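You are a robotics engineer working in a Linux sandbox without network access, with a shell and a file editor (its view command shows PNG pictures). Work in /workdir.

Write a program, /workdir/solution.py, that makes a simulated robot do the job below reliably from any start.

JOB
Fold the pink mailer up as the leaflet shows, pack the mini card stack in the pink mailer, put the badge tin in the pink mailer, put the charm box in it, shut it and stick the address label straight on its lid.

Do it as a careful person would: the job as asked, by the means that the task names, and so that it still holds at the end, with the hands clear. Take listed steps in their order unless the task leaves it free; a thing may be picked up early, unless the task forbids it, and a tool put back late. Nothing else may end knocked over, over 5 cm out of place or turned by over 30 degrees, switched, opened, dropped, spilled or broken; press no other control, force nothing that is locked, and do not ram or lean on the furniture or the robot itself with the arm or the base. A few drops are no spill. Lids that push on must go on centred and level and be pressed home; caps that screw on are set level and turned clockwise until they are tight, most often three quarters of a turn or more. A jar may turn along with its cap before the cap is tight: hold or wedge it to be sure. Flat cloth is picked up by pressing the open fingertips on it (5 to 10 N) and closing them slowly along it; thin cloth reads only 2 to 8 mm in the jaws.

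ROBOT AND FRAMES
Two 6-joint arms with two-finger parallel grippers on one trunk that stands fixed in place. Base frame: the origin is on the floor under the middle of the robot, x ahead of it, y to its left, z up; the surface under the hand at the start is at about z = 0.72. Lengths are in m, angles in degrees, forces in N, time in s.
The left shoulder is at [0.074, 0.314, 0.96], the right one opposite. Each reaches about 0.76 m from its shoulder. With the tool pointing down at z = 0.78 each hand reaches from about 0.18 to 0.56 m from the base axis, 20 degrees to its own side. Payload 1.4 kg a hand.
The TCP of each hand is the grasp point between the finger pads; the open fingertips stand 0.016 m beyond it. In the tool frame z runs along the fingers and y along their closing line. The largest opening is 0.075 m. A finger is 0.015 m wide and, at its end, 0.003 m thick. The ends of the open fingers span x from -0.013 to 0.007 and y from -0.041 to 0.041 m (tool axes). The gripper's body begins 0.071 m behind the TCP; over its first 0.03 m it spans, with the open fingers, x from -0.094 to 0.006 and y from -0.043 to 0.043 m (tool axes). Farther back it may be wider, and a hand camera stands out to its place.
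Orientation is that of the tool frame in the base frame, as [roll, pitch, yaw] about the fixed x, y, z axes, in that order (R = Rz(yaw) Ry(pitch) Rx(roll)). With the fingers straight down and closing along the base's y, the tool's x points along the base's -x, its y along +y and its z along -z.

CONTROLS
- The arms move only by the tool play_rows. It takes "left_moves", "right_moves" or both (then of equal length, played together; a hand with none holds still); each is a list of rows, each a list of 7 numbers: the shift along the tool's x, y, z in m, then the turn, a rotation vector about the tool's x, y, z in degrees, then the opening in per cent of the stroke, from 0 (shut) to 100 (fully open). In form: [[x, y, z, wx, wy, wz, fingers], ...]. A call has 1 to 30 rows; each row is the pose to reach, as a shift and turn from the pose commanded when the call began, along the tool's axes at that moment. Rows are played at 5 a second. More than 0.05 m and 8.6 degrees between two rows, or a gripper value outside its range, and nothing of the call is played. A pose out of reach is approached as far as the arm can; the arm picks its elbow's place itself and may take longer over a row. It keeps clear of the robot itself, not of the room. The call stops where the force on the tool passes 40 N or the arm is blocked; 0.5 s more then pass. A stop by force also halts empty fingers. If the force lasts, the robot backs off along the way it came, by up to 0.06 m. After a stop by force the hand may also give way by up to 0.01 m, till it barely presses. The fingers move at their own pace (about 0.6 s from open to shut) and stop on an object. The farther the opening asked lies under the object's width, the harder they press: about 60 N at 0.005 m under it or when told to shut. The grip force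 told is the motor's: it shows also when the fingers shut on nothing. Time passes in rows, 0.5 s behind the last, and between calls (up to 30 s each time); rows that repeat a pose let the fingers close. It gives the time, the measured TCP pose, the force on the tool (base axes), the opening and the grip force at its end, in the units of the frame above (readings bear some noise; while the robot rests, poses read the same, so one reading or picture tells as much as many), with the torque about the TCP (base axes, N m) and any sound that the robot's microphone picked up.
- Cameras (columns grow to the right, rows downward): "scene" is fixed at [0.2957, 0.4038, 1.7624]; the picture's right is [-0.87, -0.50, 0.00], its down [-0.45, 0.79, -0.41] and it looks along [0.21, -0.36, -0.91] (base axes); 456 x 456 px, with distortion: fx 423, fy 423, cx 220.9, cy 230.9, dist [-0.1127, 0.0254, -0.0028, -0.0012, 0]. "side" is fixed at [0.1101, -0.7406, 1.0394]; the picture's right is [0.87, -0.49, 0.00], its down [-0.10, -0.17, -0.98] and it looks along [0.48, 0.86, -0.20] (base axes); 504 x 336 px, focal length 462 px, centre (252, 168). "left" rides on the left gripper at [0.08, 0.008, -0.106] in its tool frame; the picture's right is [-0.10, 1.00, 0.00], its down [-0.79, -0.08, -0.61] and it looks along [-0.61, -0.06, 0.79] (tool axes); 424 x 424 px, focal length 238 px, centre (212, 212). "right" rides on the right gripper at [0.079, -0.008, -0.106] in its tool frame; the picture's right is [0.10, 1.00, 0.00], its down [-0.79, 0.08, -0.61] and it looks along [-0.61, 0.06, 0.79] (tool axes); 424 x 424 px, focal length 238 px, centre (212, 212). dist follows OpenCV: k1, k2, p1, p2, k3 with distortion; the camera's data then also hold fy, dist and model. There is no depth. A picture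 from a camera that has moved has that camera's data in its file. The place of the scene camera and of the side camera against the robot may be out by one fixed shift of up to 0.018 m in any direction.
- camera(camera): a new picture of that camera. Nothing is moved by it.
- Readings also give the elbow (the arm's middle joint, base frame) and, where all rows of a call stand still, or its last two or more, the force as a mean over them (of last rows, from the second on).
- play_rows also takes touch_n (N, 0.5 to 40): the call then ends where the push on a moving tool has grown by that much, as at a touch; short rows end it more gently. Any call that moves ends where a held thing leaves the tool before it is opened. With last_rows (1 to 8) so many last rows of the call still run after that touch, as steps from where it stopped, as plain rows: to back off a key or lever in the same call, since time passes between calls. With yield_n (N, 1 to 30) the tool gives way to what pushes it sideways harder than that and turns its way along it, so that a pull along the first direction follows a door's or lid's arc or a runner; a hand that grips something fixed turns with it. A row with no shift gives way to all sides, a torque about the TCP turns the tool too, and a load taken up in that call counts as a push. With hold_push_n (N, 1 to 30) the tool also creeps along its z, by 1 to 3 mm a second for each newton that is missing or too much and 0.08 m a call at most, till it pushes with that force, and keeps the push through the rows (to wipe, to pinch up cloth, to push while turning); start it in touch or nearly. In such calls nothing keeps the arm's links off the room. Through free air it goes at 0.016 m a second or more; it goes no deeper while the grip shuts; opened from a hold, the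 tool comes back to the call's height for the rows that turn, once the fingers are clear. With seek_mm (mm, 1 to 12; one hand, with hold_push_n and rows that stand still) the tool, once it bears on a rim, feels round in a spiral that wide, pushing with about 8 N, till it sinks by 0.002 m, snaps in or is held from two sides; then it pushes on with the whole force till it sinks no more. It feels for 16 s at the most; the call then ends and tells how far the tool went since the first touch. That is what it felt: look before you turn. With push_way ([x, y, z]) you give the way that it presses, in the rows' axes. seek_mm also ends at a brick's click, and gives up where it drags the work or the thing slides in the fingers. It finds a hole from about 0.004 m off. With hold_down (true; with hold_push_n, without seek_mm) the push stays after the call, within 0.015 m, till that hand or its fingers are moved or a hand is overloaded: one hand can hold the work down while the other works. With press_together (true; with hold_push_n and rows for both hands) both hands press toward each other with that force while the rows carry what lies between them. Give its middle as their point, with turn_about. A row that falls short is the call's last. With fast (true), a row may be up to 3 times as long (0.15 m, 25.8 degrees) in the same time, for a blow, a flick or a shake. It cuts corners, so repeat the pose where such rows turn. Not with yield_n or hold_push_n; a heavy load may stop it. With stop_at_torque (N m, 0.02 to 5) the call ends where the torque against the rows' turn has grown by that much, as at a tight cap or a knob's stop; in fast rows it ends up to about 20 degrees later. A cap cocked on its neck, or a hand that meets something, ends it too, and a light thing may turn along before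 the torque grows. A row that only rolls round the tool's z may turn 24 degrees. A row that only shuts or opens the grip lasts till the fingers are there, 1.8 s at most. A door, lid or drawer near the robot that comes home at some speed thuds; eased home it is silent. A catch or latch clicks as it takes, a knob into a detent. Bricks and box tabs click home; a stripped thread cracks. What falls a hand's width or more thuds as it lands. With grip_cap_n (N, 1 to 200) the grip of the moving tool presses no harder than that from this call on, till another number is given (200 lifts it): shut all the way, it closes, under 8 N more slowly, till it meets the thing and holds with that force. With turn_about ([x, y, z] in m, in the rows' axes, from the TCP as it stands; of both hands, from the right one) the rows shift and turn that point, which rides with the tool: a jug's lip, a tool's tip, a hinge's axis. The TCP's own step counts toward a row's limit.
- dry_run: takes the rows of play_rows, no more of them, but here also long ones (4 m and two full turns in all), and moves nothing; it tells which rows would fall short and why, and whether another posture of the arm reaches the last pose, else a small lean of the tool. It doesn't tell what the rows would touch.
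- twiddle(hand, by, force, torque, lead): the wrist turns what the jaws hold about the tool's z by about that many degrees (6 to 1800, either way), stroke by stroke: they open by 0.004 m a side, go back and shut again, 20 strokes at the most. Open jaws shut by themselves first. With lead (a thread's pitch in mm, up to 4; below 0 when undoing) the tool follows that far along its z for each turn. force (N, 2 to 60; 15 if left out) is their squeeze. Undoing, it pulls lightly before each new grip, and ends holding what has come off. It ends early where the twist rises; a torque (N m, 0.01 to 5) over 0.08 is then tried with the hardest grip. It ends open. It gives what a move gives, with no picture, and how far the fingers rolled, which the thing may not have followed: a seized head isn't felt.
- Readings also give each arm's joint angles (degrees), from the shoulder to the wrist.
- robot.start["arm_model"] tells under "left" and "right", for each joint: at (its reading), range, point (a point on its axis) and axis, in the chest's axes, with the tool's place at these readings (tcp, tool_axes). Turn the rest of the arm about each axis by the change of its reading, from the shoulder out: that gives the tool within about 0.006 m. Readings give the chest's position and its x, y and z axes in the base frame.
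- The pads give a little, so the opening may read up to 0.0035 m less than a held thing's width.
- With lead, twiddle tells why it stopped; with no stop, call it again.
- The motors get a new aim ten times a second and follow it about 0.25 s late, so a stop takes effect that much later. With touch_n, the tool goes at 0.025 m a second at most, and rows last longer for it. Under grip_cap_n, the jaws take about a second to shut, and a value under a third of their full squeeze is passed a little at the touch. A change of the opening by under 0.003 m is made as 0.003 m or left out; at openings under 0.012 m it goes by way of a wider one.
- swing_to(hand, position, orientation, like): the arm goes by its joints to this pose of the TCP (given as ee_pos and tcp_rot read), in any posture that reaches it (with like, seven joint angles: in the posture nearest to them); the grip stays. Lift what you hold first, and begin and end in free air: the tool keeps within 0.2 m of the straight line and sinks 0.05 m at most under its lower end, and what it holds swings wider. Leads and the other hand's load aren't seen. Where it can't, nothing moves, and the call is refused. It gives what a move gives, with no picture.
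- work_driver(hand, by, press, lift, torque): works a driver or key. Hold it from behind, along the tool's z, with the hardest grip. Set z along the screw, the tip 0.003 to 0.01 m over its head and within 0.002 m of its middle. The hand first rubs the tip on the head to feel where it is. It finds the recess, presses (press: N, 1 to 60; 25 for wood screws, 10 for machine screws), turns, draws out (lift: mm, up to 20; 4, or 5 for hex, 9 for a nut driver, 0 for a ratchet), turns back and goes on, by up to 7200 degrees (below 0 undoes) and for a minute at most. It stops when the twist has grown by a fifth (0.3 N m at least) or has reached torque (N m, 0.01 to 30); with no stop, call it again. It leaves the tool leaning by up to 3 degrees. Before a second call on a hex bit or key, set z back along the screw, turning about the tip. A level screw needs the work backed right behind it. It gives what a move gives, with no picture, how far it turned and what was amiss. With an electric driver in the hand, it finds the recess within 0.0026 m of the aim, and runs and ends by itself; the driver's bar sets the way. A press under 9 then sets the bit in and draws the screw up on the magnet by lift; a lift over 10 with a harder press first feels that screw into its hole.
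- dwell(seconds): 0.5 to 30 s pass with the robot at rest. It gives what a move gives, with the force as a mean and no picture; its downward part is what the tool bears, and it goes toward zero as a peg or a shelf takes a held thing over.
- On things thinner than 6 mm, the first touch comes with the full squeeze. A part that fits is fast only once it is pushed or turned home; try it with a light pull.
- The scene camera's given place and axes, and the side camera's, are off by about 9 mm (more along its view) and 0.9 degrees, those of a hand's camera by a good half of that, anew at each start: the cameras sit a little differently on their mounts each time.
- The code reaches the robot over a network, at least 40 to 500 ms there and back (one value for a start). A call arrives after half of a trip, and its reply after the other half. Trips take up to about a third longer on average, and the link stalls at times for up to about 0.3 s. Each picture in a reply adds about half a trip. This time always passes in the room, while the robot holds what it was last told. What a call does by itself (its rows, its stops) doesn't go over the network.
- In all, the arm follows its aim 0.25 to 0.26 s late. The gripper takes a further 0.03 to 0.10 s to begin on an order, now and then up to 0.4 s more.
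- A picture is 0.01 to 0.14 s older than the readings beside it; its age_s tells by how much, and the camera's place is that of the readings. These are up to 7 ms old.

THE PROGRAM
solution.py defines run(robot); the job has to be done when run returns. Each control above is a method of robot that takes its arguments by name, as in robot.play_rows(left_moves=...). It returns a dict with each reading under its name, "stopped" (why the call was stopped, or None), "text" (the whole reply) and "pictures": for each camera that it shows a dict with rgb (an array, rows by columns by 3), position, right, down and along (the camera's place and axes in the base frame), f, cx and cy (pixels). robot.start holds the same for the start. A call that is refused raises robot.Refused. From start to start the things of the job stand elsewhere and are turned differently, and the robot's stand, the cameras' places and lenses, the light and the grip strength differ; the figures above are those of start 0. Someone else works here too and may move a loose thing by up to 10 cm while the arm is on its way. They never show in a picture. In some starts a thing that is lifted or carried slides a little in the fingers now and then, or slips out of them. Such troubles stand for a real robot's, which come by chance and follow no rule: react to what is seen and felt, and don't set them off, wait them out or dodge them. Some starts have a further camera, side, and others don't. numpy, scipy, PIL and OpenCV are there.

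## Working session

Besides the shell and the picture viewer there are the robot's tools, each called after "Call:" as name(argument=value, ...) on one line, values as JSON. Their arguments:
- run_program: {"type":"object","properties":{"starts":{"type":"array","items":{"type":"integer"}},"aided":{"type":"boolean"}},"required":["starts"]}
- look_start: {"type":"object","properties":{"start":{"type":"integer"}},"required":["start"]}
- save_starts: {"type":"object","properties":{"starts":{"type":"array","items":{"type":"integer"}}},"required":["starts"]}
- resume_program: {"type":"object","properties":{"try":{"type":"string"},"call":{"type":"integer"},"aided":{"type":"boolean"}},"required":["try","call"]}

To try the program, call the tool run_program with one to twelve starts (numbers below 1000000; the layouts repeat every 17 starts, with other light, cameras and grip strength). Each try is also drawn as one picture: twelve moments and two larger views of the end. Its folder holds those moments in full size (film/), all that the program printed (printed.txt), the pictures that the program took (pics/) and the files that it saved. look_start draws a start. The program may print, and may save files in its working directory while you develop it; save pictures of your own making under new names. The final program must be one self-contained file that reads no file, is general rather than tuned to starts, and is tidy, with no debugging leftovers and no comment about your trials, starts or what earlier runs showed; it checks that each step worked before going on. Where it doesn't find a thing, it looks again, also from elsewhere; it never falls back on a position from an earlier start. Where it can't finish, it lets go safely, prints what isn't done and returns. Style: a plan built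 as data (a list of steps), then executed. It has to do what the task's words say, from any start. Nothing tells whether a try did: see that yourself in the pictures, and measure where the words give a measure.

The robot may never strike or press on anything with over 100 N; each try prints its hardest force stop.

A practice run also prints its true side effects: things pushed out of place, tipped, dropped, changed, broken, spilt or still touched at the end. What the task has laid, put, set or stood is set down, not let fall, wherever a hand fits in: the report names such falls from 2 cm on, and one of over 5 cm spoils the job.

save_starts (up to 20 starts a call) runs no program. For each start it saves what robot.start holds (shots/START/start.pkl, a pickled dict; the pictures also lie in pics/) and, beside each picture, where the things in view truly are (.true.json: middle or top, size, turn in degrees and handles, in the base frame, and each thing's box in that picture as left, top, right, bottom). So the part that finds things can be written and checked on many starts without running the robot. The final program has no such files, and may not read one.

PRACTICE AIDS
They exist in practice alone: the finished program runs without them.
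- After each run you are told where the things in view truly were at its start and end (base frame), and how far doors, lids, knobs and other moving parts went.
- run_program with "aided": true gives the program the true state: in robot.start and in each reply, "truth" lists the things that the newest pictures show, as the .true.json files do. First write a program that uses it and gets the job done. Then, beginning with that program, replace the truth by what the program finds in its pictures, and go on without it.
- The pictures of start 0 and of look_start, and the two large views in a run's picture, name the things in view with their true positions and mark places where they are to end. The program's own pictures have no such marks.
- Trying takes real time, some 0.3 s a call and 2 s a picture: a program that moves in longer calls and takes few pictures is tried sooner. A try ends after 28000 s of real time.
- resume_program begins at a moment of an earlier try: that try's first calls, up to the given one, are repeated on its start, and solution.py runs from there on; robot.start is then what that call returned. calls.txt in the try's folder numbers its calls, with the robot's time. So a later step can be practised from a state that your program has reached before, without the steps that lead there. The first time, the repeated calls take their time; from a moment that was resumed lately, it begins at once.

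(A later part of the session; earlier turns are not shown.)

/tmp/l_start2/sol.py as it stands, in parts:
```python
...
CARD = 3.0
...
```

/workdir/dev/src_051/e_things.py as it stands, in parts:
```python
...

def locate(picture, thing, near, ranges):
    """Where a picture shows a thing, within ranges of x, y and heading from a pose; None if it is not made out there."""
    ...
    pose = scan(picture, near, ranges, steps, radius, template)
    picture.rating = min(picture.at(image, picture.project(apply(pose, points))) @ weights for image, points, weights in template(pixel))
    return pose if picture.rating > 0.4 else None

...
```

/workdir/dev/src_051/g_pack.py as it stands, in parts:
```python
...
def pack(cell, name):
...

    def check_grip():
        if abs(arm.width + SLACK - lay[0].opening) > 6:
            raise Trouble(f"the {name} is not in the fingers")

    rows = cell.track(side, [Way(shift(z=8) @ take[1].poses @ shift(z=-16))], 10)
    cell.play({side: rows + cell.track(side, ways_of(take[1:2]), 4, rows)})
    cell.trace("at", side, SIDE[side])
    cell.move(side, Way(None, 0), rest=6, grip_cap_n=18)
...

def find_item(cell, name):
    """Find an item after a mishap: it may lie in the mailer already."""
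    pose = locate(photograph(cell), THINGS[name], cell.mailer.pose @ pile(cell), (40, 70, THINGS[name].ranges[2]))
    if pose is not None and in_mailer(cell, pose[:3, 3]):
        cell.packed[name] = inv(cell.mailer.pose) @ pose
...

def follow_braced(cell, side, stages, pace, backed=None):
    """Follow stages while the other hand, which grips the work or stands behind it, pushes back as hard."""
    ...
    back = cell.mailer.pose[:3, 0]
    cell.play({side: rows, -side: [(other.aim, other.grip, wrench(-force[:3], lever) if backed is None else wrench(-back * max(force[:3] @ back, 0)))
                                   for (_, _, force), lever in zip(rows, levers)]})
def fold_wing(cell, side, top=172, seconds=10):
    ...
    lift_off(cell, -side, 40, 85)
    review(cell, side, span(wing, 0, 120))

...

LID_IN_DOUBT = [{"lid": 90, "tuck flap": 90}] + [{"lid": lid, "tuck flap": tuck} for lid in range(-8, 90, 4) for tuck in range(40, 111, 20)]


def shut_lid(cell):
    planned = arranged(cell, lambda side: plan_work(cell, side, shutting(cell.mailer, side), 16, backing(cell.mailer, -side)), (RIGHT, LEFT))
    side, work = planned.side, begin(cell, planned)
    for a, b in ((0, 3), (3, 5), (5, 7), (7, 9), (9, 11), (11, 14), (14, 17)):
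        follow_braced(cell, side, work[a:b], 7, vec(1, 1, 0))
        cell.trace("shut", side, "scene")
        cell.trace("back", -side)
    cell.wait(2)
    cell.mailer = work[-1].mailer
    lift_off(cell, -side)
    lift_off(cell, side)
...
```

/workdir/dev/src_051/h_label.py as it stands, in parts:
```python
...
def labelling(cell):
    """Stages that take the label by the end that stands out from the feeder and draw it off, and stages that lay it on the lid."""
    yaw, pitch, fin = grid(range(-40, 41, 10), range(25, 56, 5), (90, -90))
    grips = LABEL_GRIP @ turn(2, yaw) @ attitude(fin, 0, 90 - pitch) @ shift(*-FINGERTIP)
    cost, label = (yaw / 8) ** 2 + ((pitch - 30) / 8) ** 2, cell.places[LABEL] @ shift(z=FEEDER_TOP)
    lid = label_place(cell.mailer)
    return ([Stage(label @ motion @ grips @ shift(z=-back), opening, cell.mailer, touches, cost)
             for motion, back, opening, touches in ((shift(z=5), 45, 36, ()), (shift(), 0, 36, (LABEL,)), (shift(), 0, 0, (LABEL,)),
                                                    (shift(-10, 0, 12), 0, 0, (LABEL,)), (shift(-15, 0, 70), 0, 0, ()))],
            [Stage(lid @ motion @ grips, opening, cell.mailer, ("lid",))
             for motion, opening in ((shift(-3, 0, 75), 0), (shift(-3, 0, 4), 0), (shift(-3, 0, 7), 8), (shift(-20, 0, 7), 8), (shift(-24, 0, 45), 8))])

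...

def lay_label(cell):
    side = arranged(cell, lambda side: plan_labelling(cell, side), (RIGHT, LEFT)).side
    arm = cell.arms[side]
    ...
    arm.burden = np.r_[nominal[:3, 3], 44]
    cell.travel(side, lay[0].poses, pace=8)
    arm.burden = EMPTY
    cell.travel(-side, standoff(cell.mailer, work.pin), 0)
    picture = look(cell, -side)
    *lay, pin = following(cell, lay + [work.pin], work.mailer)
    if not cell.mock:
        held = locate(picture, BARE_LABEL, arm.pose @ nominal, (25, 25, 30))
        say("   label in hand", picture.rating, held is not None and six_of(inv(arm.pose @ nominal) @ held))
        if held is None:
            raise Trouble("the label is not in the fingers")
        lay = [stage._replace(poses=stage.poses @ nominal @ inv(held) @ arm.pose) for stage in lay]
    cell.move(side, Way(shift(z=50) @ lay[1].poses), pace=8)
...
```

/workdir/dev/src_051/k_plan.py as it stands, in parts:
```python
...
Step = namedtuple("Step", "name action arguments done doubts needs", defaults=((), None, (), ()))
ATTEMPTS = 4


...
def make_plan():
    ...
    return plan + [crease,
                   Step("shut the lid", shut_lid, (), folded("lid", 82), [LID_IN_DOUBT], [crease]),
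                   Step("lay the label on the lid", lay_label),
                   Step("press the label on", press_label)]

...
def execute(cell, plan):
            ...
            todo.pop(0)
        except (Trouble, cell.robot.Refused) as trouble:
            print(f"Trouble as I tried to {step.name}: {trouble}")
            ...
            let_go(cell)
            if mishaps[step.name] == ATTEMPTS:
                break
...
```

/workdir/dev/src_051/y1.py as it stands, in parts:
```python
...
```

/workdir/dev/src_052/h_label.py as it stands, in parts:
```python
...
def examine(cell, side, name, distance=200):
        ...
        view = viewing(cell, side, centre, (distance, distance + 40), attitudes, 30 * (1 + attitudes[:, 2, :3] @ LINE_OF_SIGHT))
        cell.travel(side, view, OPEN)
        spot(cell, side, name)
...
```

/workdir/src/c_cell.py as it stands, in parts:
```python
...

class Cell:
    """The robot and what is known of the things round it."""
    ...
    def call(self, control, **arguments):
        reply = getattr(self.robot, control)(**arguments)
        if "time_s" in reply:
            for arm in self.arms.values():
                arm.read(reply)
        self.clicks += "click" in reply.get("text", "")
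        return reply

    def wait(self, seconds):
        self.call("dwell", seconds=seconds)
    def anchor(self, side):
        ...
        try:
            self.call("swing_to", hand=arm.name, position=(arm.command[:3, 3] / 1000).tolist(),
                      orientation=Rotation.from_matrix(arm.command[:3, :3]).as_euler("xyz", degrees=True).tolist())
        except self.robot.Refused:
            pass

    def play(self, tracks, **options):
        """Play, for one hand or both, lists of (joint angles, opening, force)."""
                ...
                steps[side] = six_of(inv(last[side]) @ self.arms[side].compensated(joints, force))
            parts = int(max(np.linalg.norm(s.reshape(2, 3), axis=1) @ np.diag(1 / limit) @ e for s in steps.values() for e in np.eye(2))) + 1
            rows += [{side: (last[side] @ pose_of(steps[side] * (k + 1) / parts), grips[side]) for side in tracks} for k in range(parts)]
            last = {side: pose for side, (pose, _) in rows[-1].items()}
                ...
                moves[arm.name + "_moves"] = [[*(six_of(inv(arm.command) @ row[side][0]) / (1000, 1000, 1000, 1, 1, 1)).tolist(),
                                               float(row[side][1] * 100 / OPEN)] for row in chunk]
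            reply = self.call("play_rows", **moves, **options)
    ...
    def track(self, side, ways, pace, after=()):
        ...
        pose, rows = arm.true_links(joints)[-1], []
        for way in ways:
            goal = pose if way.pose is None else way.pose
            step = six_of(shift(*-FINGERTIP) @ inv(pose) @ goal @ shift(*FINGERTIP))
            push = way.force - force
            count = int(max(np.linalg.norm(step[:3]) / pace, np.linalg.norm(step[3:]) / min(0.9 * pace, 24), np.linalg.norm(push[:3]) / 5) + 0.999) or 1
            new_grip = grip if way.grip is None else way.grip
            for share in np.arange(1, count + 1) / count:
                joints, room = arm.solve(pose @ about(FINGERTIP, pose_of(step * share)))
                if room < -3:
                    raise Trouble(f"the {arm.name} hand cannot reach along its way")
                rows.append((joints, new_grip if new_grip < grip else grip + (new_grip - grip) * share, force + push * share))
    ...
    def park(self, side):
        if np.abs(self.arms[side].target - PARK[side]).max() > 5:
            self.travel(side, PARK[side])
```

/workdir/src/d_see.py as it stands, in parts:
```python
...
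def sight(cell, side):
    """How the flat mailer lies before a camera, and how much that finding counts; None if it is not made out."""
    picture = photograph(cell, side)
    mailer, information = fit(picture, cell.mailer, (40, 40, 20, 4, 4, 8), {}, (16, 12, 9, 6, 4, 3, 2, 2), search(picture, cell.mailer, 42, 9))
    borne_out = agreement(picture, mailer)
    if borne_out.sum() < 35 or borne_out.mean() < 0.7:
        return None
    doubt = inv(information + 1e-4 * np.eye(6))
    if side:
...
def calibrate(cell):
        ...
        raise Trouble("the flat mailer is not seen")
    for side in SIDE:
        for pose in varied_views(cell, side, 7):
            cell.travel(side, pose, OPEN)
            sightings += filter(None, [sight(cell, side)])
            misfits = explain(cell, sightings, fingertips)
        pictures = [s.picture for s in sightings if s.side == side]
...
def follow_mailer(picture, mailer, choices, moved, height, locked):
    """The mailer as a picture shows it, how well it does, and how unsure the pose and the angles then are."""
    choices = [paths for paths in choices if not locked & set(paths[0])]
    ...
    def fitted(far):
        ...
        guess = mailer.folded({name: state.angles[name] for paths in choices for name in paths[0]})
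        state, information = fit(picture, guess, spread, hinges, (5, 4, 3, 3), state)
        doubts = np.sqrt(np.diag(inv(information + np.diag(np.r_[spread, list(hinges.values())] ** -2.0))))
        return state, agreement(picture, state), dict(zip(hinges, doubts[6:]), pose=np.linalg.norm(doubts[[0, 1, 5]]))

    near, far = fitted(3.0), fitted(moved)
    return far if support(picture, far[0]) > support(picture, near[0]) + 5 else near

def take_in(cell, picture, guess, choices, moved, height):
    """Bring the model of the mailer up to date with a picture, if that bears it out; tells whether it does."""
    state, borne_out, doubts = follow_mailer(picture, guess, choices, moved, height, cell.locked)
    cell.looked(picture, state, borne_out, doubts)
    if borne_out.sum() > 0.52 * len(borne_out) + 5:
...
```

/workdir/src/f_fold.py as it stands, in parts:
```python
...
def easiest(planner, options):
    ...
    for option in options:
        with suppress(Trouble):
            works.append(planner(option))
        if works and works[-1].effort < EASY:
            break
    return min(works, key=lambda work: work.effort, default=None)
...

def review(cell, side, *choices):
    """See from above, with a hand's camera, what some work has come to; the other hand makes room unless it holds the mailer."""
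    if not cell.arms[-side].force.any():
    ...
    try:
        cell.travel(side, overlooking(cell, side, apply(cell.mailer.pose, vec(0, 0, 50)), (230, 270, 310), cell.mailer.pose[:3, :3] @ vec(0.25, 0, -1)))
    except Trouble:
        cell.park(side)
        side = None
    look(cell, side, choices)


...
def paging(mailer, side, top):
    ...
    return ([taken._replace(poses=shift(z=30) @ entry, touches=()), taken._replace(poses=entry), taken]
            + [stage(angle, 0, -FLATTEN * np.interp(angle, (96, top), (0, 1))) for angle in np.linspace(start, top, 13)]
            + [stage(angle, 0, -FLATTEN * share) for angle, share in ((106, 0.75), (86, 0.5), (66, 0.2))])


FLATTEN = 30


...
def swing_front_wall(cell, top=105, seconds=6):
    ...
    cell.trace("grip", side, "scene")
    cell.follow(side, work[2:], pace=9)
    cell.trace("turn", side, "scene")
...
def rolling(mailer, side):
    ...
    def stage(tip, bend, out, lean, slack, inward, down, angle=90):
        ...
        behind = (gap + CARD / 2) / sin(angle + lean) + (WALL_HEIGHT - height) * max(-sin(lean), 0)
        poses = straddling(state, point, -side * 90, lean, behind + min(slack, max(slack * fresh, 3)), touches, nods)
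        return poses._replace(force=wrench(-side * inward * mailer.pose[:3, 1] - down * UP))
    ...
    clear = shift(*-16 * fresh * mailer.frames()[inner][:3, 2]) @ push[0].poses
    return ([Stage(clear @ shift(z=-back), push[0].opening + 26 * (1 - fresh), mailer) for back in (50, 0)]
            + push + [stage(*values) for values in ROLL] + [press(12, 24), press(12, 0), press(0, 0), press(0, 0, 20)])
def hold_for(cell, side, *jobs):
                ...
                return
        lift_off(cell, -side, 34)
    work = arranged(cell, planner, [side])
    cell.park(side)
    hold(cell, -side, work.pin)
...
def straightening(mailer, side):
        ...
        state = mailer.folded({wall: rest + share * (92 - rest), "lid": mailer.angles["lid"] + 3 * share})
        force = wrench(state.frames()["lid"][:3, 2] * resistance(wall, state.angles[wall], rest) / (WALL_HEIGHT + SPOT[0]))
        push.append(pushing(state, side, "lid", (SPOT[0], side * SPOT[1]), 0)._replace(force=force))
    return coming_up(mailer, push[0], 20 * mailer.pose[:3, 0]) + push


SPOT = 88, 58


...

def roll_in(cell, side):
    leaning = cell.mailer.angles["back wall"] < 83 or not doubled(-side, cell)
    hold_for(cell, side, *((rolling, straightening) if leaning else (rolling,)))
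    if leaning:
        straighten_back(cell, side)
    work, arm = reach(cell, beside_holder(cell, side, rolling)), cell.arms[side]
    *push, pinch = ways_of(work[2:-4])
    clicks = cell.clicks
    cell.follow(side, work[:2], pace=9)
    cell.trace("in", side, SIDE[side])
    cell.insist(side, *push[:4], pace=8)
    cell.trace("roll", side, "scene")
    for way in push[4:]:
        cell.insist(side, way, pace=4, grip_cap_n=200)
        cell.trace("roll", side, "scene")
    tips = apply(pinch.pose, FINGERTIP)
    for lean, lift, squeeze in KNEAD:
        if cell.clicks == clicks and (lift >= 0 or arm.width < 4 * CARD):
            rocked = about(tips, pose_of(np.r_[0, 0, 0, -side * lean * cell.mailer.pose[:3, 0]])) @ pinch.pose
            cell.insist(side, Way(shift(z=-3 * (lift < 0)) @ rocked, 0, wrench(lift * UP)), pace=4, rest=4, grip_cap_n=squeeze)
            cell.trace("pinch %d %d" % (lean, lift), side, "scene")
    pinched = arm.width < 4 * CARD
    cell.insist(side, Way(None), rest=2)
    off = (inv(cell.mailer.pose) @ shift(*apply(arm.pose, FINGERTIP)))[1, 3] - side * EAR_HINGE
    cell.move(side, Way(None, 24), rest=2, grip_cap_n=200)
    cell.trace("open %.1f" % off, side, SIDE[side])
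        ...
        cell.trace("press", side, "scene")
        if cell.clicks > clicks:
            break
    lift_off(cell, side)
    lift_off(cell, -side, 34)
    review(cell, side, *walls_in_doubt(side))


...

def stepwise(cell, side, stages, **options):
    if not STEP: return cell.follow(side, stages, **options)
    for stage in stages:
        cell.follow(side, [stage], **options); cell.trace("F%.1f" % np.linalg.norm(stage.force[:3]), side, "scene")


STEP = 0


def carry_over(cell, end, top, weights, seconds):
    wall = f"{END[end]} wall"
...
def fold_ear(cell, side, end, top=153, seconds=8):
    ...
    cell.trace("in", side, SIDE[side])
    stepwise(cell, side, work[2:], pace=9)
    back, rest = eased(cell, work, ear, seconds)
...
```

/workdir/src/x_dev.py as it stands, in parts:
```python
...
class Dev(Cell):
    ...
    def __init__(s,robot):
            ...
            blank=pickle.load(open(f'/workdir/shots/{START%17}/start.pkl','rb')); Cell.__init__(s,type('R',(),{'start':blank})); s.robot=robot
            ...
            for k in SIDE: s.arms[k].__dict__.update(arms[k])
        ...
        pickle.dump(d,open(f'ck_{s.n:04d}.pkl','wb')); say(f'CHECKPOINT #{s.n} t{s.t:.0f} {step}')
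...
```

```bash
cd /workdir/dev; cat > e_tmp.py <<'EOF'
from ed import sub
sub('src/f_fold.py',
('''(WALL_HEIGHT + SPOT[0]))
        push.append(pushing(state, side, "lid", (SPOT[0], side * SPOT[1]), 0)._replace(force=force))
    return coming_up(mailer, push[0], 20 * mailer.pose[:3, 0]) + push


SPOT = 88, 58
''','''(WALL_HEIGHT + 90))
        push.append(pushing(state, side, "lid", (90, side * 66), 0)._replace(force=force))
    return coming_up(mailer, push[0], 20 * mailer.pose[:3, 0]) + push
'''),
('''        lift_off(cell, -side, 34)
    work = arranged(cell, planner, [side])
''','''        cell.park(side)
        lift_off(cell, -side, 34)
    work = arranged(cell, planner, [side])
'''),
('''-side * 90, lean, behind + min(slack, max(slack * fresh, 3)), touches, nods)''','''-side * 90, lean, min(behind + min(slack, max(slack * fresh, 3)), OPEN), touches, nods)'''),
('''push[0].opening + 26 * (1 - fresh), mailer)''','''min(push[0].opening + 26 * (1 - fresh), OPEN), mailer)'''),
('''def roll_in(cell, side):
    leaning = cell.mailer.angles["back wall"] < 83 or not doubled(-side, cell)
    hold_for(cell, side, *((rolling, straightening) if leaning else (rolling,)))
    if leaning:
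        straighten_back(cell, side)
    work, arm = reach(cell, beside_holder(cell, side, rolling)), cell.arms[side]
    *push, pinch = ways_of(work[2:-4])
    clicks = cell.clicks
    cell.follow(side, work[:2], pace=9)
''','''def roll_in(cell, side):
    """Roll a side's inner wall in over the ears; a click tells that its tab has gone home, and then that side cannot give any more."""
    leaning = cell.mailer.angles["back wall"] < 83 or not doubled(-side, cell)
    hold_for(cell, side, *((rolling, straightening) if leaning else (rolling,)))
    if leaning:
        straighten_back(cell, side)
    work, clicks = reach(cell, beside_holder(cell, side, rolling)), cell.clicks
    try:
        knead(cell, side, work)
    finally:
        if cell.clicks > clicks:
            cell.lock({**chain(side, 90, 90, 90), **{f"{SIDE[side]} {end} ear": 90 for end in END.values()}})
            if doubled(-side, cell):
                cell.lock({"front wall": 89.5, "back wall": 89.5})
    lift_off(cell, side)
    lift_off(cell, -side, 34)
    review(cell, side, *walls_in_doubt(side))


def knead(cell, side, work):
    """Go through the stages of `rolling`; pinch, rock and press until the tab clicks."""
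    arm, clicks = cell.arms[side], cell.clicks
    *push, pinch = ways_of(work[2:-4])
    cell.follow(side, work[:2], pace=9)
'''),
('''    pinched = arm.width < 4 * CARD
''','''    pinched = arm.width < 4 * CARD or cell.clicks > clicks
'''),
('''        if cell.clicks > clicks:
            break
    lift_off(cell, side)
    lift_off(cell, -side, 34)
    review(cell, side, *walls_in_doubt(side))
''','''        if cell.clicks > clicks:
            break
'''),
('''def review(cell, side, *choices):
    """See from above, with a hand's camera, what some work has come to; the other hand makes room unless it holds the mailer."""''',
'''def review(cell, side, *choices, at=(0, 0, 50)):
    """See from above, with a hand's camera, what some work has come to; the other hand makes room unless it holds the mailer."""'''),
('''apply(cell.mailer.pose, vec(0, 0, 50)), (230''','''apply(cell.mailer.pose, vec(*at)), (230'''),
)
sub('src/c_cell.py',
('''    def wait(self, seconds):''','''    def lock(self, angles):
        self.mailer = self.mailer.folded(angles)
        self.locked |= set(angles)

    def wait(self, seconds):'''),
('''float(row[side][1] * 100 / OPEN)]''','''float(np.clip(row[side][1] * 100 / OPEN, 0, 100))]'''),
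)
sub('src/h_label.py',
('range(25, 56, 5)','range(25, 46, 5)'),
('''    lid = label_place(cell.mailer)
''','''    lid = label_place(cell.mailer) @ turn(2, -0.13 * yaw)       # a label that is held askew turns as it is laid
'''),
('''opening, cell.mailer, ("lid",))
             for motion, opening in ((shift(-3, 0, 75), 0), (shift(-3, 0, 4), 0), (shift(-3, 0, 7), 8), (shift(-20, 0, 7), 8), (shift(-24, 0, 45), 8))])''',
'''opening, cell.mailer, ("lid", "tuck flap", "front wall"))
             for motion, opening in ((shift(5, 0, 75), 0), (shift(5, 0, 4), 0), (shift(5, 0, 7), 8), (shift(-13, 0, 8), 8), (shift(-17, 0, 45), 8))])'''),
)
EOF
python3 e_tmp.py
cat > t1.py <<'EOF'
from ck import *
from multiprocessing import Pool
np.set_printoptions(precision=0,suppress=True,linewidth=200)
G=prog(); globals().update(G); GG=G['pushing'].__globals__
PL=pickle.load(open('places.pkl','rb'))
places=[(370,-35,10),(385,-50,4),(400,-50,4),(420,-120,19),(436,-160,-9),(437,10,-18),(446,-59,14),(382,-92,14),(372,-45,1),(397,-8,20)]
def one(l):
    c=load(G,'051',20,'shut the lid'); o=[]
    for n,(P,) in PL[l].items():
        if n not in ITEMS: note_place(c,n,P)
    for p in places:
        c.mailer=c.mailer.folded({'back wall':91,'lid':91,'tuck flap':88,'front wall':89.5},flat_pose(*p))
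        if crowding(c,np.array([p],float))[0]>60: o.append('    -    '); continue
        w=easiest(lambda side: plan_labelling(c,side),(RIGHT,LEFT))
        if w is None: o.append('    X    '); continue
        z=(inv(c.places[LABEL])@w.stages[0][1].poses)[:3,2]
        o.append('%s%3.0f/%3.0f/%2.0f'%(SIDE[w.side][0],w.effort,atan(z[1],z[0]),np.degrees(np.arcsin(-z[2]))))
    return '%2d '%l+' '.join(o)
with Pool(2) as p: print(*p.map(one,range(17)),sep='\n')
EOF
timeout 280 python3 t1.py
```

```text
 0 r  8/  0/40 r  7/  0/40 r  5/  0/35 r  6/  0/35     -     r  5/  0/30 r  5/  0/30 r  7/  0/40 r  7/  0/40 r  6/  0/35
 1 r  8/  0/40 r  7/  0/40 r  5/  0/35 r  6/  0/35 r  6/  0/30 r  5/  0/30 r  5/  0/30 r  7/  0/40 r  7/  0/40 r  6/  0/35
 2     -         -     r  5/  0/35 r  6/  0/35 r  6/  0/30     -     r  5/  0/30 r  7/  0/40     -         -    
 3 r  8/ 10/40 r 10/ 10/35 r  7/ 10/35 r  6/ -0/35 r  9/ 10/35     -     r  5/ -0/30 r  9/ -0/45 r 13/ 20/40 r  6/ -0/35
 4 r  8/  0/40 r  7/  0/40 r  5/  0/35 r  6/  0/35 r  6/  0/30 r  5/  0/30 r  5/  0/30 r  7/  0/40 r  7/  0/40 r  6/  0/35
 5 r  8/-10/40 r  8/-10/40 r  7/-10/35 r  6/ -0/35 r  7/  0/30 r  5/  0/25 r  5/ -0/30 r  9/-10/40 r  8/-10/40 r  6/ -0/35
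 6 r  8/ 10/40 r 10/ 10/35 r  7/ 10/35 r  6/ -0/35 r  9/ 10/35     X     r  5/ -0/30 r  9/ -0/45 r 13/-20/40 r  6/ -0/35
 7 r 11/ 10/45 r 12/ 20/35 r 12/ 20/35 r 11/ 10/45 r 12/ 10/45     X     r 11/ 10/45 r 11/ 10/45 r 13/-20/40 r 11/ 10/45
 8 r  8/ 10/40 r 10/ 10/35 r  7/ 10/35 r  6/ -0/35 r  9/ 10/35     -     r  5/ -0/30 r  9/ -0/45 r 39/-40/35 r  6/ -0/35
 9 r  8/ 10/40 r 10/ 10/35 r  7/ 10/35 r  6/ -0/35 r  9/ 10/35     X     r  5/ -0/30 r  9/ -0/45 r 15/ 20/45 r  6/ -0/35
10 r  8/-10/40 r  8/-10/40 r  8/-10/35 r  9/-10/35     -     r 19/-10/35 r  8/-10/35 r  9/-10/40 r  8/-10/40 r  8/-10/35
11 r  8/-10/40 r  8/-10/40 r  7/ 10/35 r  6/ -0/35 r  9/ 10/35     X     r  5/ -0/30 r  9/-10/40 r  8/-10/40 r  6/ -0/35
12 r 10/-10/45 r 10/-10/45 r 10/-10/45 r 11/ 10/45 r 12/ 10/45 l 22/-30/40 r 11/ 10/45 r 11/ 10/45 r 10/-10/45 r 11/ 10/45
13 r  8/ 10/40 r 10/ 10/35 r  7/ 10/35 r  6/ -0/35 r  9/ 10/35     -     r  5/ -0/30 r  9/ -0/45 r 13/ 20/40 r  6/ -0/35
14 r  8/  0/40 r  7/  0/40 r  5/  0/35 r  6/  0/35     -     r  5/  0/30 r  5/  0/30 r  7/  0/40 r  7/  0/40 r  6/  0/35
15 r  8/ 10/40 r  8/-10/40 r  7/ 10/35 r  6/ -0/35 r  9/ 10/35     X     r  6/ -0/35 r  9/-10/40 r  8/-10/40 r  6/ -0/35
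16 r  8/ 10/40 r 10/ 10/35 r  7/ 10/35 r  6/ -0/35 r  9/ 10/35     -     r  5/ -0/30 r  9/ -0/45 r 13/ 20/40     -    
```

```bash
cd /workdir; grep -B9 -A3 "TROUBLE a move ended early (stopped in row 7 (left" runs/051_start27/out.txt | cut -c1-220; grep -B30 "TROUBLE a move ended early (stopped in row 7 (left" runs/051_start27/out.txt | grep ">>"; grep -h " down tip" runs/051_start*/out.txt | grep -v "w[0-4]\.[0-9] " | sed -E 's/.*err(\[[^]]*\]).*/\1/' | tr '\n' ' '
```

```text
#134 t245 up tip[-74.8  51.4  20.5] err[-4.2  1.3 -2.7] F[-1.1  2.9 16.3] w53.8 lag [62.  7.] | [387. -40. 722.] 40.0 0 fw=7.2
   look #139 62 0.72 d[-1.2 -2.   0.8  0.1  0.1 -0.1] moved[-1.2  0.8 -0.4] ±0.8 fw=6±3(7)
   level [-2.  -2.2]
   level [-2.  -2.3]
#144 t256 in 55 13 tip[-79.3  52.9  -0.5] err[0.9 2.2 0. ] F[ 0.2 -1.2 20.4] w70.8 lag [64.  6.] | [386. -39. 721.] 40.0 0 fw=7.1
   SOUND #145 ['stops so far: 1, the hardest at 40 N']
   STOP #145 stopped in row 7 (left hand): the force on the tool passed its limit at 40 N (the readings are from after the stop); the commanded pose is now the measured one []
   SOUND #146 ['stops so far: 1, the hardest at 40 N']
   SOUND #147 ['stops so far: 1, the hardest at 40 N']
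   TROUBLE a move ended early (stopped in row 7 (left hand): the force on the tool passed its limit at 40 N (the readings are from after the stop); the commanded pose is now the measured one)
#147 t260 then | [388. -37. 722.] 40.0 0 fw=18
   SOUND #148 ['stops so far: 1, the hardest at 40 N']
   SOUND #149 ['stops so far: 1, the hardest at 40 N']
>> loosen the front wall [7 min, cpu 25 s]
[-0.8  0.2  0.5] [-0.8  0.7 -0.7] [-0.1  0.5  1.2] [-0.8  0.7 -0.8] [-1.7  1.4 -0.5] [-1.1 -0.   0.8] [14.9 -7.3 18.9] [ 4.9 -3.3  7.5] [-1.5 -0.4 -0.8] [-0.2  0.1  1. ] [-0.1 -1.1  0.7] [-1.  -0.2  1.9] [-1.4  0.7 -0.7] [-1.3  1.1 -0.4] [0.5 0.6 1.1] [-0.4  0.1 -0.8] [ 0.2  2.  -0.3] [-0.9  1.4 -0.2] [ 1.1 -2.3  5.5] [ 0.4  1.8 -2. ] [-0.9  0.6  0.1] [-0.2  0.3  0.1] [-0.7  1.5 -1.7] [0.6 1.1 0.3] [-1.  -0.5  4. ] [-1.3  1.7 -0.2] [-0.9  0.5  0.3] [ 0.   0.9 -0.2] [-0.4  1.7 -0.7] [ 0.1 -0.2  0.3] [ 3.9 -2.7 -0.6] [0.1 0.  0.3] [-0.1 -0.1 -1.3] [ 4.3 -1.4  6.5] [ 5.5 -2.8  6.5] [-0.   0.1  0.3] 
```

```bash
cd /workdir/dev; cp -r ../src src_pre_tidy; cat > e_tmp.py <<'EOF'
from ed import sub
import re
# ---- drop development lines
for f in 'd_see f_fold g_pack h_label'.split():
    p=f'/workdir/src/{f}.py'; s=open(p).read()
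    s=re.sub(r'(?m)^ *(cell\.trace\(|say\(|cell\.found\(|cell\.looked\().*\n','',s)
    open(p,'w').write(s)
sub('src/c_cell.py',
('''        reply = getattr(self.robot, control)(**arguments)
''','''        try:
            reply = getattr(self.robot, control)(**arguments)
        except self.robot.Refused as refusal:
            raise Trouble(f"the robot refused a call ({refusal})") from refusal
'''),
('''        try:
            self.call("swing_to", hand=arm.name, position=(arm.command[:3, 3] / 1000).tolist(),
                      orientation=Rotation.from_matrix(arm.command[:3, :3]).as_euler("xyz", degrees=True).tolist())
        except self.robot.Refused:
            pass
''','''        with suppress(Trouble):
            self.call("swing_to", hand=arm.name, position=(arm.command[:3, 3] / 1000).tolist(),
                      orientation=Rotation.from_matrix(arm.command[:3, :3]).as_euler("xyz", degrees=True).tolist())
'''),
('''            parts = int(max(np.linalg.norm(s.reshape(2, 3), axis=1) @ np.diag(1 / limit) @ e for s in steps.values() for e in np.eye(2))) + 1
''','''            parts = int(max((np.linalg.norm(step.reshape(2, 3), axis=1) / limit).max() for step in steps.values())) + 1
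'''),
('''        if np.abs(self.arms[side].target - PARK[side]).max() > 5:
            self.travel(side, PARK[side])''','''        if np.abs(self.arms[side].target - PARK[side]).max() > 5:
            self.travel(side, PARK[side])

    def park_both(self):
        for side in SIDE:
            self.park(side)'''),
)
sub('src/d_see.py',
('''    """The mailer as a picture shows it, how well it does, and how unsure the pose and the angles then are."""''','''    """The mailer as a picture shows it; it may have moved over the table by so much, and lie so much higher or lower."""'''),
('''        state, information = fit(picture, guess, spread, hinges, (5, 4, 3, 3), state)
        doubts = np.sqrt(np.diag(inv(information + np.diag(np.r_[spread, list(hinges.values())] ** -2.0))))
        return state, agreement(picture, state), dict(zip(hinges, doubts[6:]), pose=np.linalg.norm(doubts[[0, 1, 5]]))
''','''        return fit(picture, guess, spread, hinges, (5, 4, 3, 3), state)[0]
'''),
('support(picture, far[0]) > support(picture, near[0]) + 5','support(picture, far) > support(picture, near) + 5'),
('''    state, borne_out, doubts = follow_mailer(picture, guess, choices, moved, height, cell.locked)
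''','''    state = follow_mailer(picture, guess, choices, moved, height, cell.locked)
    borne_out = agreement(picture, state)
'''),
('''    for side in SIDE:
        cell.park(side)
    yield photograph(cell)''','''    cell.park_both()
    yield photograph(cell)'''),
('''            cell.travel(side, pose, OPEN)
            sightings += filter(None, [sight(cell, side)])
            misfits = explain(cell, sightings, fingertips)''','''            cell.travel(side, pose, OPEN)
            sightings += filter(None, [sight(cell, side)])
            explain(cell, sightings, fingertips)'''),
)
sub('src/e_things.py',
('def locate(picture, thing, near, ranges):','def locate(picture, thing, near, ranges, least=0.4):'),
('''    picture.rating = min(''','''    rating = min('''),
('return pose if picture.rating > 0.4 else None','return pose if rating > least else None'),
)
sub('src/f_fold.py',
('''-FLATTEN * np.interp(angle, (96, top), (0, 1)))''','''np.interp(angle, (96, top), (0, -30)))'''),
('''[stage(angle, 0, -FLATTEN * share) for angle, share in ((106, 0.75), (86, 0.5), (66, 0.2))])


FLATTEN = 30
''','''[stage(angle, 0, outward) for angle, outward in ((106, -22.5), (86, -15), (66, -6))])
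'''),
('''def stepwise(cell, side, stages, **options):
    if not STEP: return cell.follow(side, stages, **options)
    for stage in stages:
        cell.follow(side, [stage], **options); cell.trace("F%.1f" % np.linalg.norm(stage.force[:3]), side, "scene")


STEP = 0


''',''),
('stepwise(cell, side, work[2:], pace=9)','cell.follow(side, work[2:], pace=9)'),
)
sub('src/g_pack.py',
('''    check_grip()
    cell.move(side, Way(None, lay[0].opening), rest=2, grip_cap_n=200)
''','''    if height() > 6:
        cell.move(side, Way(None, None, wrench(-3 * UP)), rest=2)
    if height() > 18:
        raise Trouble(f"the {name} does not go down into the mailer")
    check_grip()
    cell.move(side, Way(None, lay[0].opening), rest=2, grip_cap_n=200)
'''),
('''            raise Trouble(f"the {name} is not in the fingers")
''','''            raise Trouble(f"the {name} is not in the fingers")

    def height():
        return (arm.pose - lay[2].poses)[2, 3]
'''),
('''    picture = photograph(cell, side)
    pose = locate(picture, THINGS[name], cell.mailer.pose @ pile(cell), (50, 70, THINGS[name].ranges[2]))
''','''    pose = locate(photograph(cell, side), THINGS[name], cell.mailer.pose @ pile(cell), (50, 70, THINGS[name].ranges[2]), 0.2)
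'''),
('''    picture = photograph(cell, side)
    pose = locate(picture, THINGS[name], cell.places[name], (120, 120, THINGS[name].ranges[2]))
    if pose is not None:
        return note_place(cell, name, pose)
    seek(cell, [name])
''','''    pose = locate(photograph(cell, side), THINGS[name], cell.places[name], (120, 120, THINGS[name].ranges[2]))
    if pose is None:
        seek(cell, [name])
    else:
        note_place(cell, name, pose)
'''),
('''    pose = locate(photograph(cell), THINGS[name], cell.mailer.pose @ pile(cell), (40, 70, THINGS[name].ranges[2]))
''','''    cell.park_both()
    pose = locate(photograph(cell), THINGS[name], cell.mailer.pose @ pile(cell), (40, 70, THINGS[name].ranges[2]), 0.33)
'''),
('''def follow_braced(cell, side, stages, pace, backed=None):''','''def follow_braced(cell, side, stages, pace, gripped=True):'''),
('wrench(-force[:3], lever) if backed is None else','wrench(-force[:3], lever) if gripped else'),
('review(cell, side, span(wing, 0, 120))','review(cell, side, span(wing, 0, 120), at=(30, side * 50, 110))'),
('''def shut_lid(cell):
    planned = arranged(cell, lambda side: plan_work(cell, side, shutting(cell.mailer, side), 16, backing(cell.mailer, -side)), (RIGHT, LEFT))
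    side, work = planned.side, begin(cell, planned)
    for a, b in ((0, 3), (3, 5), (5, 7), (7, 9), (9, 11), (11, 14), (14, 17)):
        follow_braced(cell, side, work[a:b], 7, vec(1, 1, 0))
    cell.wait(2)
    cell.mailer = work[-1].mailer
    lift_off(cell, -side)
    lift_off(cell, side)
    review(cell, side, LID_IN_DOUBT)''','''def plan_shutting(cell, side):
    """As a shut mailer cannot be moved any more, the work on its label counts as well."""
    work = plan_work(cell, side, shutting(cell.mailer, side), 16, backing(cell.mailer, -side))
    cell.mailer = work.mailer.folded(SHUT)
    later = easiest(partial(plan_labelling, cell), (RIGHT, LEFT))
    cell.mailer = work.mailer
    return work._replace(effort=max(work.effort, later.effort if later else 2 * HARD))


def back_out(cell, side, stages):
    """Take the fingers back through the stages that they came by, so that the half-shut lid does not catch on them."""
    for stage in stages[::-1]:
        with suppress(Trouble):
            cell.follow(side, [stage._replace(force=FREE)], pace=8)
    cell.mailer = cell.mailer.folded({hinge: max(settled(max(stage.mailer.angles[hinge] for stage in stages), 10), stages[0].mailer.angles[hinge])
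                                      for hinge in ("lid", "tuck flap")})


def shut_lid(cell):
    planned = arranged(cell, partial(plan_shutting, cell), (RIGHT, LEFT))
    side, work = planned.side, begin(cell, planned)
    for count, stage in enumerate(work):
        try:
            persist(partial(follow_braced, cell, side, [stage], 7, gripped=False))
        except Trouble:
            back_out(cell, side, work[:max(count, 1)])
            raise
        cell.mailer = stage.mailer
    cell.wait(2)
    lift_off(cell, -side)
    lift_off(cell, side)
    review(cell, side, LID_IN_DOUBT)
    if is_shut(cell):
        cell.lock({**SHUT, **{f"{name} lid wing": 100 for name in SIDE.values()}})


def is_shut(cell):
    return cell.mailer.angles["lid"] > 76'''),
('''LID_IN_DOUBT = [''','''SHUT = {"back wall": 91, "lid": 91, "tuck flap": 88}
LID_IN_DOUBT = ['''),
)
sub('src/c_cell.py',
('''        for way in ways:
            for tries_left in (3, 2, 1, 0):
                try:
                    self.move(side, way, **options)
                    break
                except Slipped:
                    if not tries_left:
                        raise
                    self.move(-side, hold, pace=6)
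''','''        for way in ways:
            persist(partial(self.move, side, way, **options), partial(self.move, -side, hold, pace=6))
'''),
('''class Cell:''','''def persist(move, meanwhile=lambda: None):
    """Take a move up again, a few times at most, when the robot ends it because the card leaves a finger."""
    for _ in range(3):
        with suppress(Slipped):
            return move()
        meanwhile()
    return move()


class Cell:'''))
sub('src/h_label.py',
('''    cell.travel(-side, standoff(cell.mailer, work.pin), 0)
    picture = look(cell, -side)
    *lay, pin = following(cell, lay + [work.pin], work.mailer)
    if not cell.mock:
        held = locate(picture, BARE_LABEL, arm.pose @ nominal, (25, 25, 30))
        if held is None:
            raise Trouble("the label is not in the fingers")
        lay = [stage._replace(poses=stage.poses @ nominal @ inv(held) @ arm.pose) for stage in lay]
''','''    held = locate(watch(cell, -side, arm.pose @ nominal, work.pin), BARE_LABEL, arm.pose @ nominal, (25, 25, 30), 0.3)
    if held is None:
        raise Trouble("the label is not in the fingers")
    *lay, pin = following(cell, lay + [work.pin], work.mailer)
    lay = [stage._replace(poses=stage.poses @ nominal @ inv(held) @ arm.pose) for stage in lay]
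    cell.travel(-side, standoff(cell.mailer, pin._replace(mailer=cell.mailer)), 0)
'''),
('''    cell.travel(side, lay[0].poses, pace=8)
    arm.burden = EMPTY
''','''    cell.travel(side, lay[0].poses, pace=8)
'''),
('''def lay_label(cell):
''','''def watch(cell, side, label, pin):
    """A picture, from the free hand, of the lid and of the label that is held over it."""
    try:
        view = overlooking(cell, side, label[:3, 3] - 25 * UP, (210, 250), -label[:3, 2] - UP)
    except Trouble:
        view = standoff(cell.mailer, pin)
    cell.travel(side, view, 0)
    cell.arms[-side].burden = EMPTY
    return look(cell, side)


def lay_label(cell):
    """One hand draws the label off the feeder and holds its far end on the lid; the other pins that end while the first lets go."""
'''),
('''    lift_off(cell, side)
    for hand in SIDE:
        cell.park(hand)
    picture = look(cell)
    if not cell.mock:
        pose = locate(picture, BARE_LABEL, label_place(cell.mailer), (30, 30, 30))
        if pose is None:
            raise Trouble("the label is not seen on the lid")''','''    lift_off(cell, side)


def is_labelled(cell):
    """Whether the label is seen on the lid, about straight; if the scene camera does not show it, a hand's camera looks."""
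    def shown(side):
        return locate(look(cell, side), BARE_LABEL, label_place(cell.mailer), (25, 25, 12), 0.3) is not None

    with suppress(Trouble):
        cell.park_both()
        if shown(None):
            return True
        cell.travel(RIGHT, overlooking(cell, RIGHT, label_place(cell.mailer)[:3, 3], (220, 260)))
        return shown(RIGHT)
    return False'''),
)
sub('src/k_plan.py',
('folded("lid", 82), [LID_IN_DOUBT]','is_shut, [LID_IN_DOUBT]'),
('Step("lay the label on the lid", lay_label),','Step("lay the label on the lid", lay_label, (), is_labelled),'),
('Step("press the label on", press_label)]','Step("press the label on", press_label)]'),
('''            for side in SIDE:
                cell.park(side)
            find_item''','''            find_item'''),
('except (Trouble, cell.robot.Refused) as trouble:','except (Trouble, np.linalg.LinAlgError) as trouble:'),
('if mishaps[step.name] == ATTEMPTS:','if mishaps[step.name] == ATTEMPTS or sum(mishaps.values()) == MOST_MISHAPS:'),
('ATTEMPTS = 4\n','ATTEMPTS, MOST_MISHAPS = 5, 16\n'),
)
EOF
python3 e_tmp.py; sed -n '/^def lay_label/,$p' ../src/h_label.py; grep -n "trace\|say(\|mock\|rating" ../src/[a-k]*.py
```

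```text
def lay_label(cell):
    """One hand draws the label off the feeder and holds its far end on the lid; the other pins that end while the first lets go."""
    side = arranged(cell, lambda side: plan_labelling(cell, side), (RIGHT, LEFT)).side
    arm = cell.arms[side]
    cell.park(-side)
    examine(cell, side, LABEL)
    work = plan_labelling(cell, side)
    take, lay = work.stages
    cell.travel(side, take[0].poses, take[0].opening)
    cell.follow(side, take[1:2], pace=6)
    cell.move(side, Way(None, 0), rest=3, grip_cap_n=10)
    cell.follow(side, take[3:4], pace=3)
    cell.follow(side, take[4:], pace=8)
    cell.carried = side, [take[0], take[1], take[3], take[4]]
    gripped = inv(take[2].poses) @ cell.places[LABEL] @ shift(z=FEEDER_TOP) @ LABEL_GRIP
    pitch = np.degrees(np.arcsin(abs(gripped[2, 2])))
    nominal = gripped @ turn(1, pitch + 4) @ inv(LABEL_GRIP)
    arm.burden = np.r_[nominal[:3, 3], 44]
    cell.travel(side, lay[0].poses, pace=8)
    held = locate(watch(cell, -side, arm.pose @ nominal, work.pin), BARE_LABEL, arm.pose @ nominal, (25, 25, 30), 0.3)
    if held is None:
        raise Trouble("the label is not in the fingers")
    *lay, pin = following(cell, lay + [work.pin], work.mailer)
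    lay = [stage._replace(poses=stage.poses @ nominal @ inv(held) @ arm.pose) for stage in lay]
    cell.travel(-side, standoff(cell.mailer, pin._replace(mailer=cell.mailer)), 0)
    cell.move(side, Way(shift(z=50) @ lay[1].poses), pace=8)
    cell.follow(side, lay[1:2], pace=4)
    rows = cell.track(-side, [Way(shift(z=8) @ pin.poses)], 12)
    cell.play({-side: rows + cell.track(-side, [Way(pin.poses), Way(None, None, pin.force)], 4, rows)})
    cell.carried = None
    cell.follow(side, lay[2:3], rest=2, grip_cap_n=200)
    cell.follow(side, lay[3:], pace=5)
    lift_off(cell, -side)


def dabbing_all(mailer):
    dabs = [dabbing(mailer, [spot], 4) for spot in ((0, 0), (-28, 0), (-28, 18), (28, 18), (28, -18), (-28, -18))]
    return [dabs[0]._replace(poses=shift(z=50) @ dabs[0].poses, force=FREE)] + [
        dab._replace(poses=shift(z=height) @ dab.poses, force=share * dab.force) for dab in dabs for height, share in ((14, 0), (4, 0), (0, 1), (14, 0))]


def press_label(cell):
    planned = arranged(cell, lambda side: plan_work(cell, side, dabbing_all(cell.mailer), 24), (LEFT, RIGHT))
    side, work = planned.side, begin(cell, planned)
    cell.follow(side, work, pace=6)
    lift_off(cell, side)


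def is_labelled(cell):
    """Whether the label is seen on the lid, about straight; if the scene camera does not show it, a hand's camera looks."""
    def shown(side):
        return locate(look(cell, side), BARE_LABEL, label_place(cell.mailer), (25, 25, 12), 0.3) is not None

    with suppress(Trouble):
        cell.park_both()
        if shown(None):
            return True
        cell.travel(RIGHT, overlooking(cell, RIGHT, label_place(cell.mailer)[:3, 3], (220, 260)))
        return shown(RIGHT)
    return False
../src/d_see.py:129:    rating = np.clip(clearness, 0, 1) * np.clip(fall, 0, 1.5) * np.exp(-(steps[4:-4] / reach) ** 2) * (picture.at(picture.hidden, pixels[:, 4:-4], 0) == 0)
../src/d_see.py:130:    rows, best = np.arange(len(pink)), np.clip(rating.argmax(1), 1, len(steps) - 10)
../src/d_see.py:133:    return offsets, np.clip(clearness[rows, best], 0, 1) * (rating[rows, best] > 0.03)
../src/d_see.py:151:        poses, ratings = pose @ shift(x, y) @ turn(2, heading), 0
../src/d_see.py:154:            ratings += np.concatenate([picture.at(blurred, picture.project(apply(part, points)), int(step * scale < 1.5)) @ weights
../src/d_see.py:156:        pose, ranges = poses[ratings.argmax()], 1.4 * sizes * (np.asarray(ranges) > 0)
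../src/d_see.py:196:# ---------------------------------------------------------------- calibrating
../src/e_things.py:65:    rating = min(picture.at(image, picture.project(apply(pose, points))) @ weights for image, points, weights in template(pixel))
../src/e_things.py:66:    return pose if rating > least else None
```

```bash
cd /workdir/dev; cat > e_tmp.py <<'EOF'
from ed import sub
sub('src/h_label.py',
('standoff(cell.mailer, pin._replace(mailer=cell.mailer))','standoff(cell.mailer, pin)'),
('cell.travel(side, view, 0)','cell.travel(side, view, OPEN)'),
('arranged(cell, lambda side: plan_labelling(cell, side), (RIGHT, LEFT))','arranged(cell, partial(plan_labelling, cell), (RIGHT, LEFT))'),
('''    lift_off(cell, side)


def is_labelled''','''    lift_off(cell, side)
    if not is_labelled(cell):
        raise Trouble("the label is not seen straight on the lid")


def is_labelled'''),
('''        return locate(look(cell, side), BARE_LABEL, label_place(cell.mailer), (25, 25, 12), 0.3) is not None
''','''        pose = locate(look(cell, side), BARE_LABEL, label_place(cell.mailer), (25, 25, 25), 0.3)
        return pose is not None and abs(heading_of(inv(label_place(cell.mailer)) @ pose)) < 12
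'''),
('''    """Whether the label is seen on the lid, about straight;''','''    """Whether the label is seen straight on the lid;'''),
)
s=open('/workdir/src/x_dev.py').read()
a=s.index('    def trace(s,tag'); b=s.index('def things(s):')
s=s[:a]+'''    def play(s,tracks,**o):
        f=sys._getframe(1)
        while f.f_code.co_name in('play','move','follow','insist','persist','follow_braced','<lambda>'): f=f.f_back
        try: Cell.play(s,tracks,**o)
        finally:
            if VERBOSE and f.f_code.co_name!='travel': s.show(f'{f.f_code.co_name}:{f.f_lineno-f.f_code.co_firstlineno}',next(iter(tracks)))
real_follow=follow_mailer
def follow_mailer(p,m,*a):
    st=real_follow(p,m,*a); CELL.looked(p,st,agreement(p,st)); return st
real_look=look
def look(c,side=None,choices=(),moved=14.0):
    if c.mock and not CALIBRATE: c.cheat(); return None
    try: d=real_look(c,side,choices,moved)
    except Trouble: say('   LOOK FAILED'); raise
    t=c.true_mailer(); e=six_of(inv(t.pose)@c.mailer.pose); bad={n:a for n,a in t.angles.items() if n in c.fresh and abs(a-c.mailer.angles[n])>8}
    if bad: say('   WRONG',{short(n):(round(c.mailer.angles[n]),a) for n,a in bad.items()})
    if np.abs(e).max()>7: say('   WRONG',e)
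    return d
real_locate=locate
class Least:
    __array_ufunc__=None
    def __lt__(s,r): s.rating=float(r); return True
def locate(p,thing,near,ranges,least=.4):
    c=CELL; name=([n for n in THINGS if THINGS[n] is thing]+['bare'])[0]
    if c.mock:
        if name=='bare': return near
        t=c.truth[name]; h=heading_of(near)
        return flat_pose(1000*t['centre'][0],1000*t['centre'][1],h+wrap(t['yaw']+90*(name==LABEL)-h,180)*(ranges[2]>0),near[2,3])
    L=Least(); pose=real_locate(p,thing,near,ranges,L); t=c.truth.get(name)
    if c.step or L.rating<=least: say(f'   found #{c.n}',name,round(L.rating,2),'/',least,np.r_[(inv(c.G)@pose)[:2,3]-1000*np.array(t['centre'][:2]),wrap(heading_of(inv(c.G)@pose)-t['yaw']-90*(name==LABEL),180)] if t else six_of(inv(near)@pose)[[0,1,5]])
    return pose if L.rating>least else None
'''+s[b:]
s=s.replace('Dev.found=found; ','')
a=s.index('    def looked(s'); b=s.index('        im=p.rgb.copy()')
s=s[:a]+'''    def looked(s,p,m,a):
        t=s.true_mailer(); d=six_of(inv(t.pose)@m.pose)
        say(f'   look #{s.n} {len(a)} {a.mean() if len(a) else 0:.2f} d{d} moved{six_of(inv(s.mailer.pose)@m.pose)[[0,1,5]]} '+' '.join(f"{short(n)}={v:.0f}({t.angles[n]:.0f})" for n,v in m.angles.items() if abs(v-t.angles[n])>3 or abs(v-s.mailer.angles[n])>2))
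'''+s[b:]
s=s.replace("except (Trouble,c.robot.Refused) as e: say('   TROUBLE',e)","except (Trouble,np.linalg.LinAlgError) as e: say('   TROUBLE',e)")
s=s.replace("LIMIT=92; TRIES=3; RESCUE=1;","LIMIT=72; TRIES=4;")
s=s.replace("if odd and c!='camera' and (s.odd<6 or any(","odd=[l for l in odd if not l.startswith('stops so far')]\n        if odd and c!='camera' and (s.odd<6 or any(")
s=s.replace("s.mailer=Mailer(*m); say('resumed'","s.mailer=Mailer(*m); say('resumed'")
open('/workdir/src/x_dev.py','w').write(s)
EOF
python3 e_tmp.py; cd ..; sed -n '/^def program/,/^if __name__/p' dev/loc2.py | head -30; T=560 dev/full.sh "{'TRIES':2}" 5 7; tail -5 /tmp/full_5.txt | cut -c1-200
```

```text
def program(start,*files):
    os.makedirs('/tmp/l_start%s'%start,exist_ok=True); os.chdir('/tmp/l_start%s'%start)
    G={'__name__':'sol'}; open('sol.py','w').write(source(files)); exec(compile(source(files),'/tmp/l_start%s/sol.py'%start,'exec'),G); G['say']=print; return G
def report(s): print('near',s.near,'hits',sorted(set((a[0]+a.split('_',1)[1],b) for a,b in s.hits if not(a.split('_')[1][0]=='f' and a[-1]=='0' and b.replace('_',' ') in list(PAN)+['table']))))
if __name__=='__main__':
5: <roll the left inner wall in> <roll the right inner wall in> END press the label on t1070 slides 
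7: <roll the left inner wall in> <roll the right inner wall in> END press the label on t1071 slides 
#385 t1070 done | [395.3 -52.2 721.4] 5.8 0.0 fw=84 bw=91 l=89 tf=90 lfe=91 lbe=91 low=90 lwt=90 liw=90 llw=96 rfe=91 rbe=90 row=90 rwt=90 riw=90 rlw=105
   things mcs[ 7. -0. 11.] 90/0 bt[ 4. -1. 27.] -90/0 cb[ 2. -2. 43.] 0/0 al[  27. -459.   75.] 81/0
#385 t1070 END | [395.3 -52.2 721.4] 5.8 0.0 fw=84 bw=91 l=89 tf=90 lfe=91 lbe=91 low=90 lwt=90 liw=90 llw=96 rfe=91 rbe=90 row=90 rwt=90 riw=90 rlw=105
UNDONE 0 []
near {'d': 0.008, 'who': ('right_cap4', 'beam'), 'call': 376} hits [('lf-1_0', 'badge tin'), ('lf-1_0', 'charm box'), ('lf-1_0', 'mini card stack'), ('lf-1_1', 'left_lid_wing'), ('lf-1_1', 'tuck_flap'
```

```bash
cd /workdir; python3 dev/mk2.py x_dev.py y1.py; cp -r src dev/src_052; python3 -c "import ast;ast.parse(open('solution.py').read())"; python3 -m pyflakes solution.py 2>/dev/null | head
```

```text
(no output)
```

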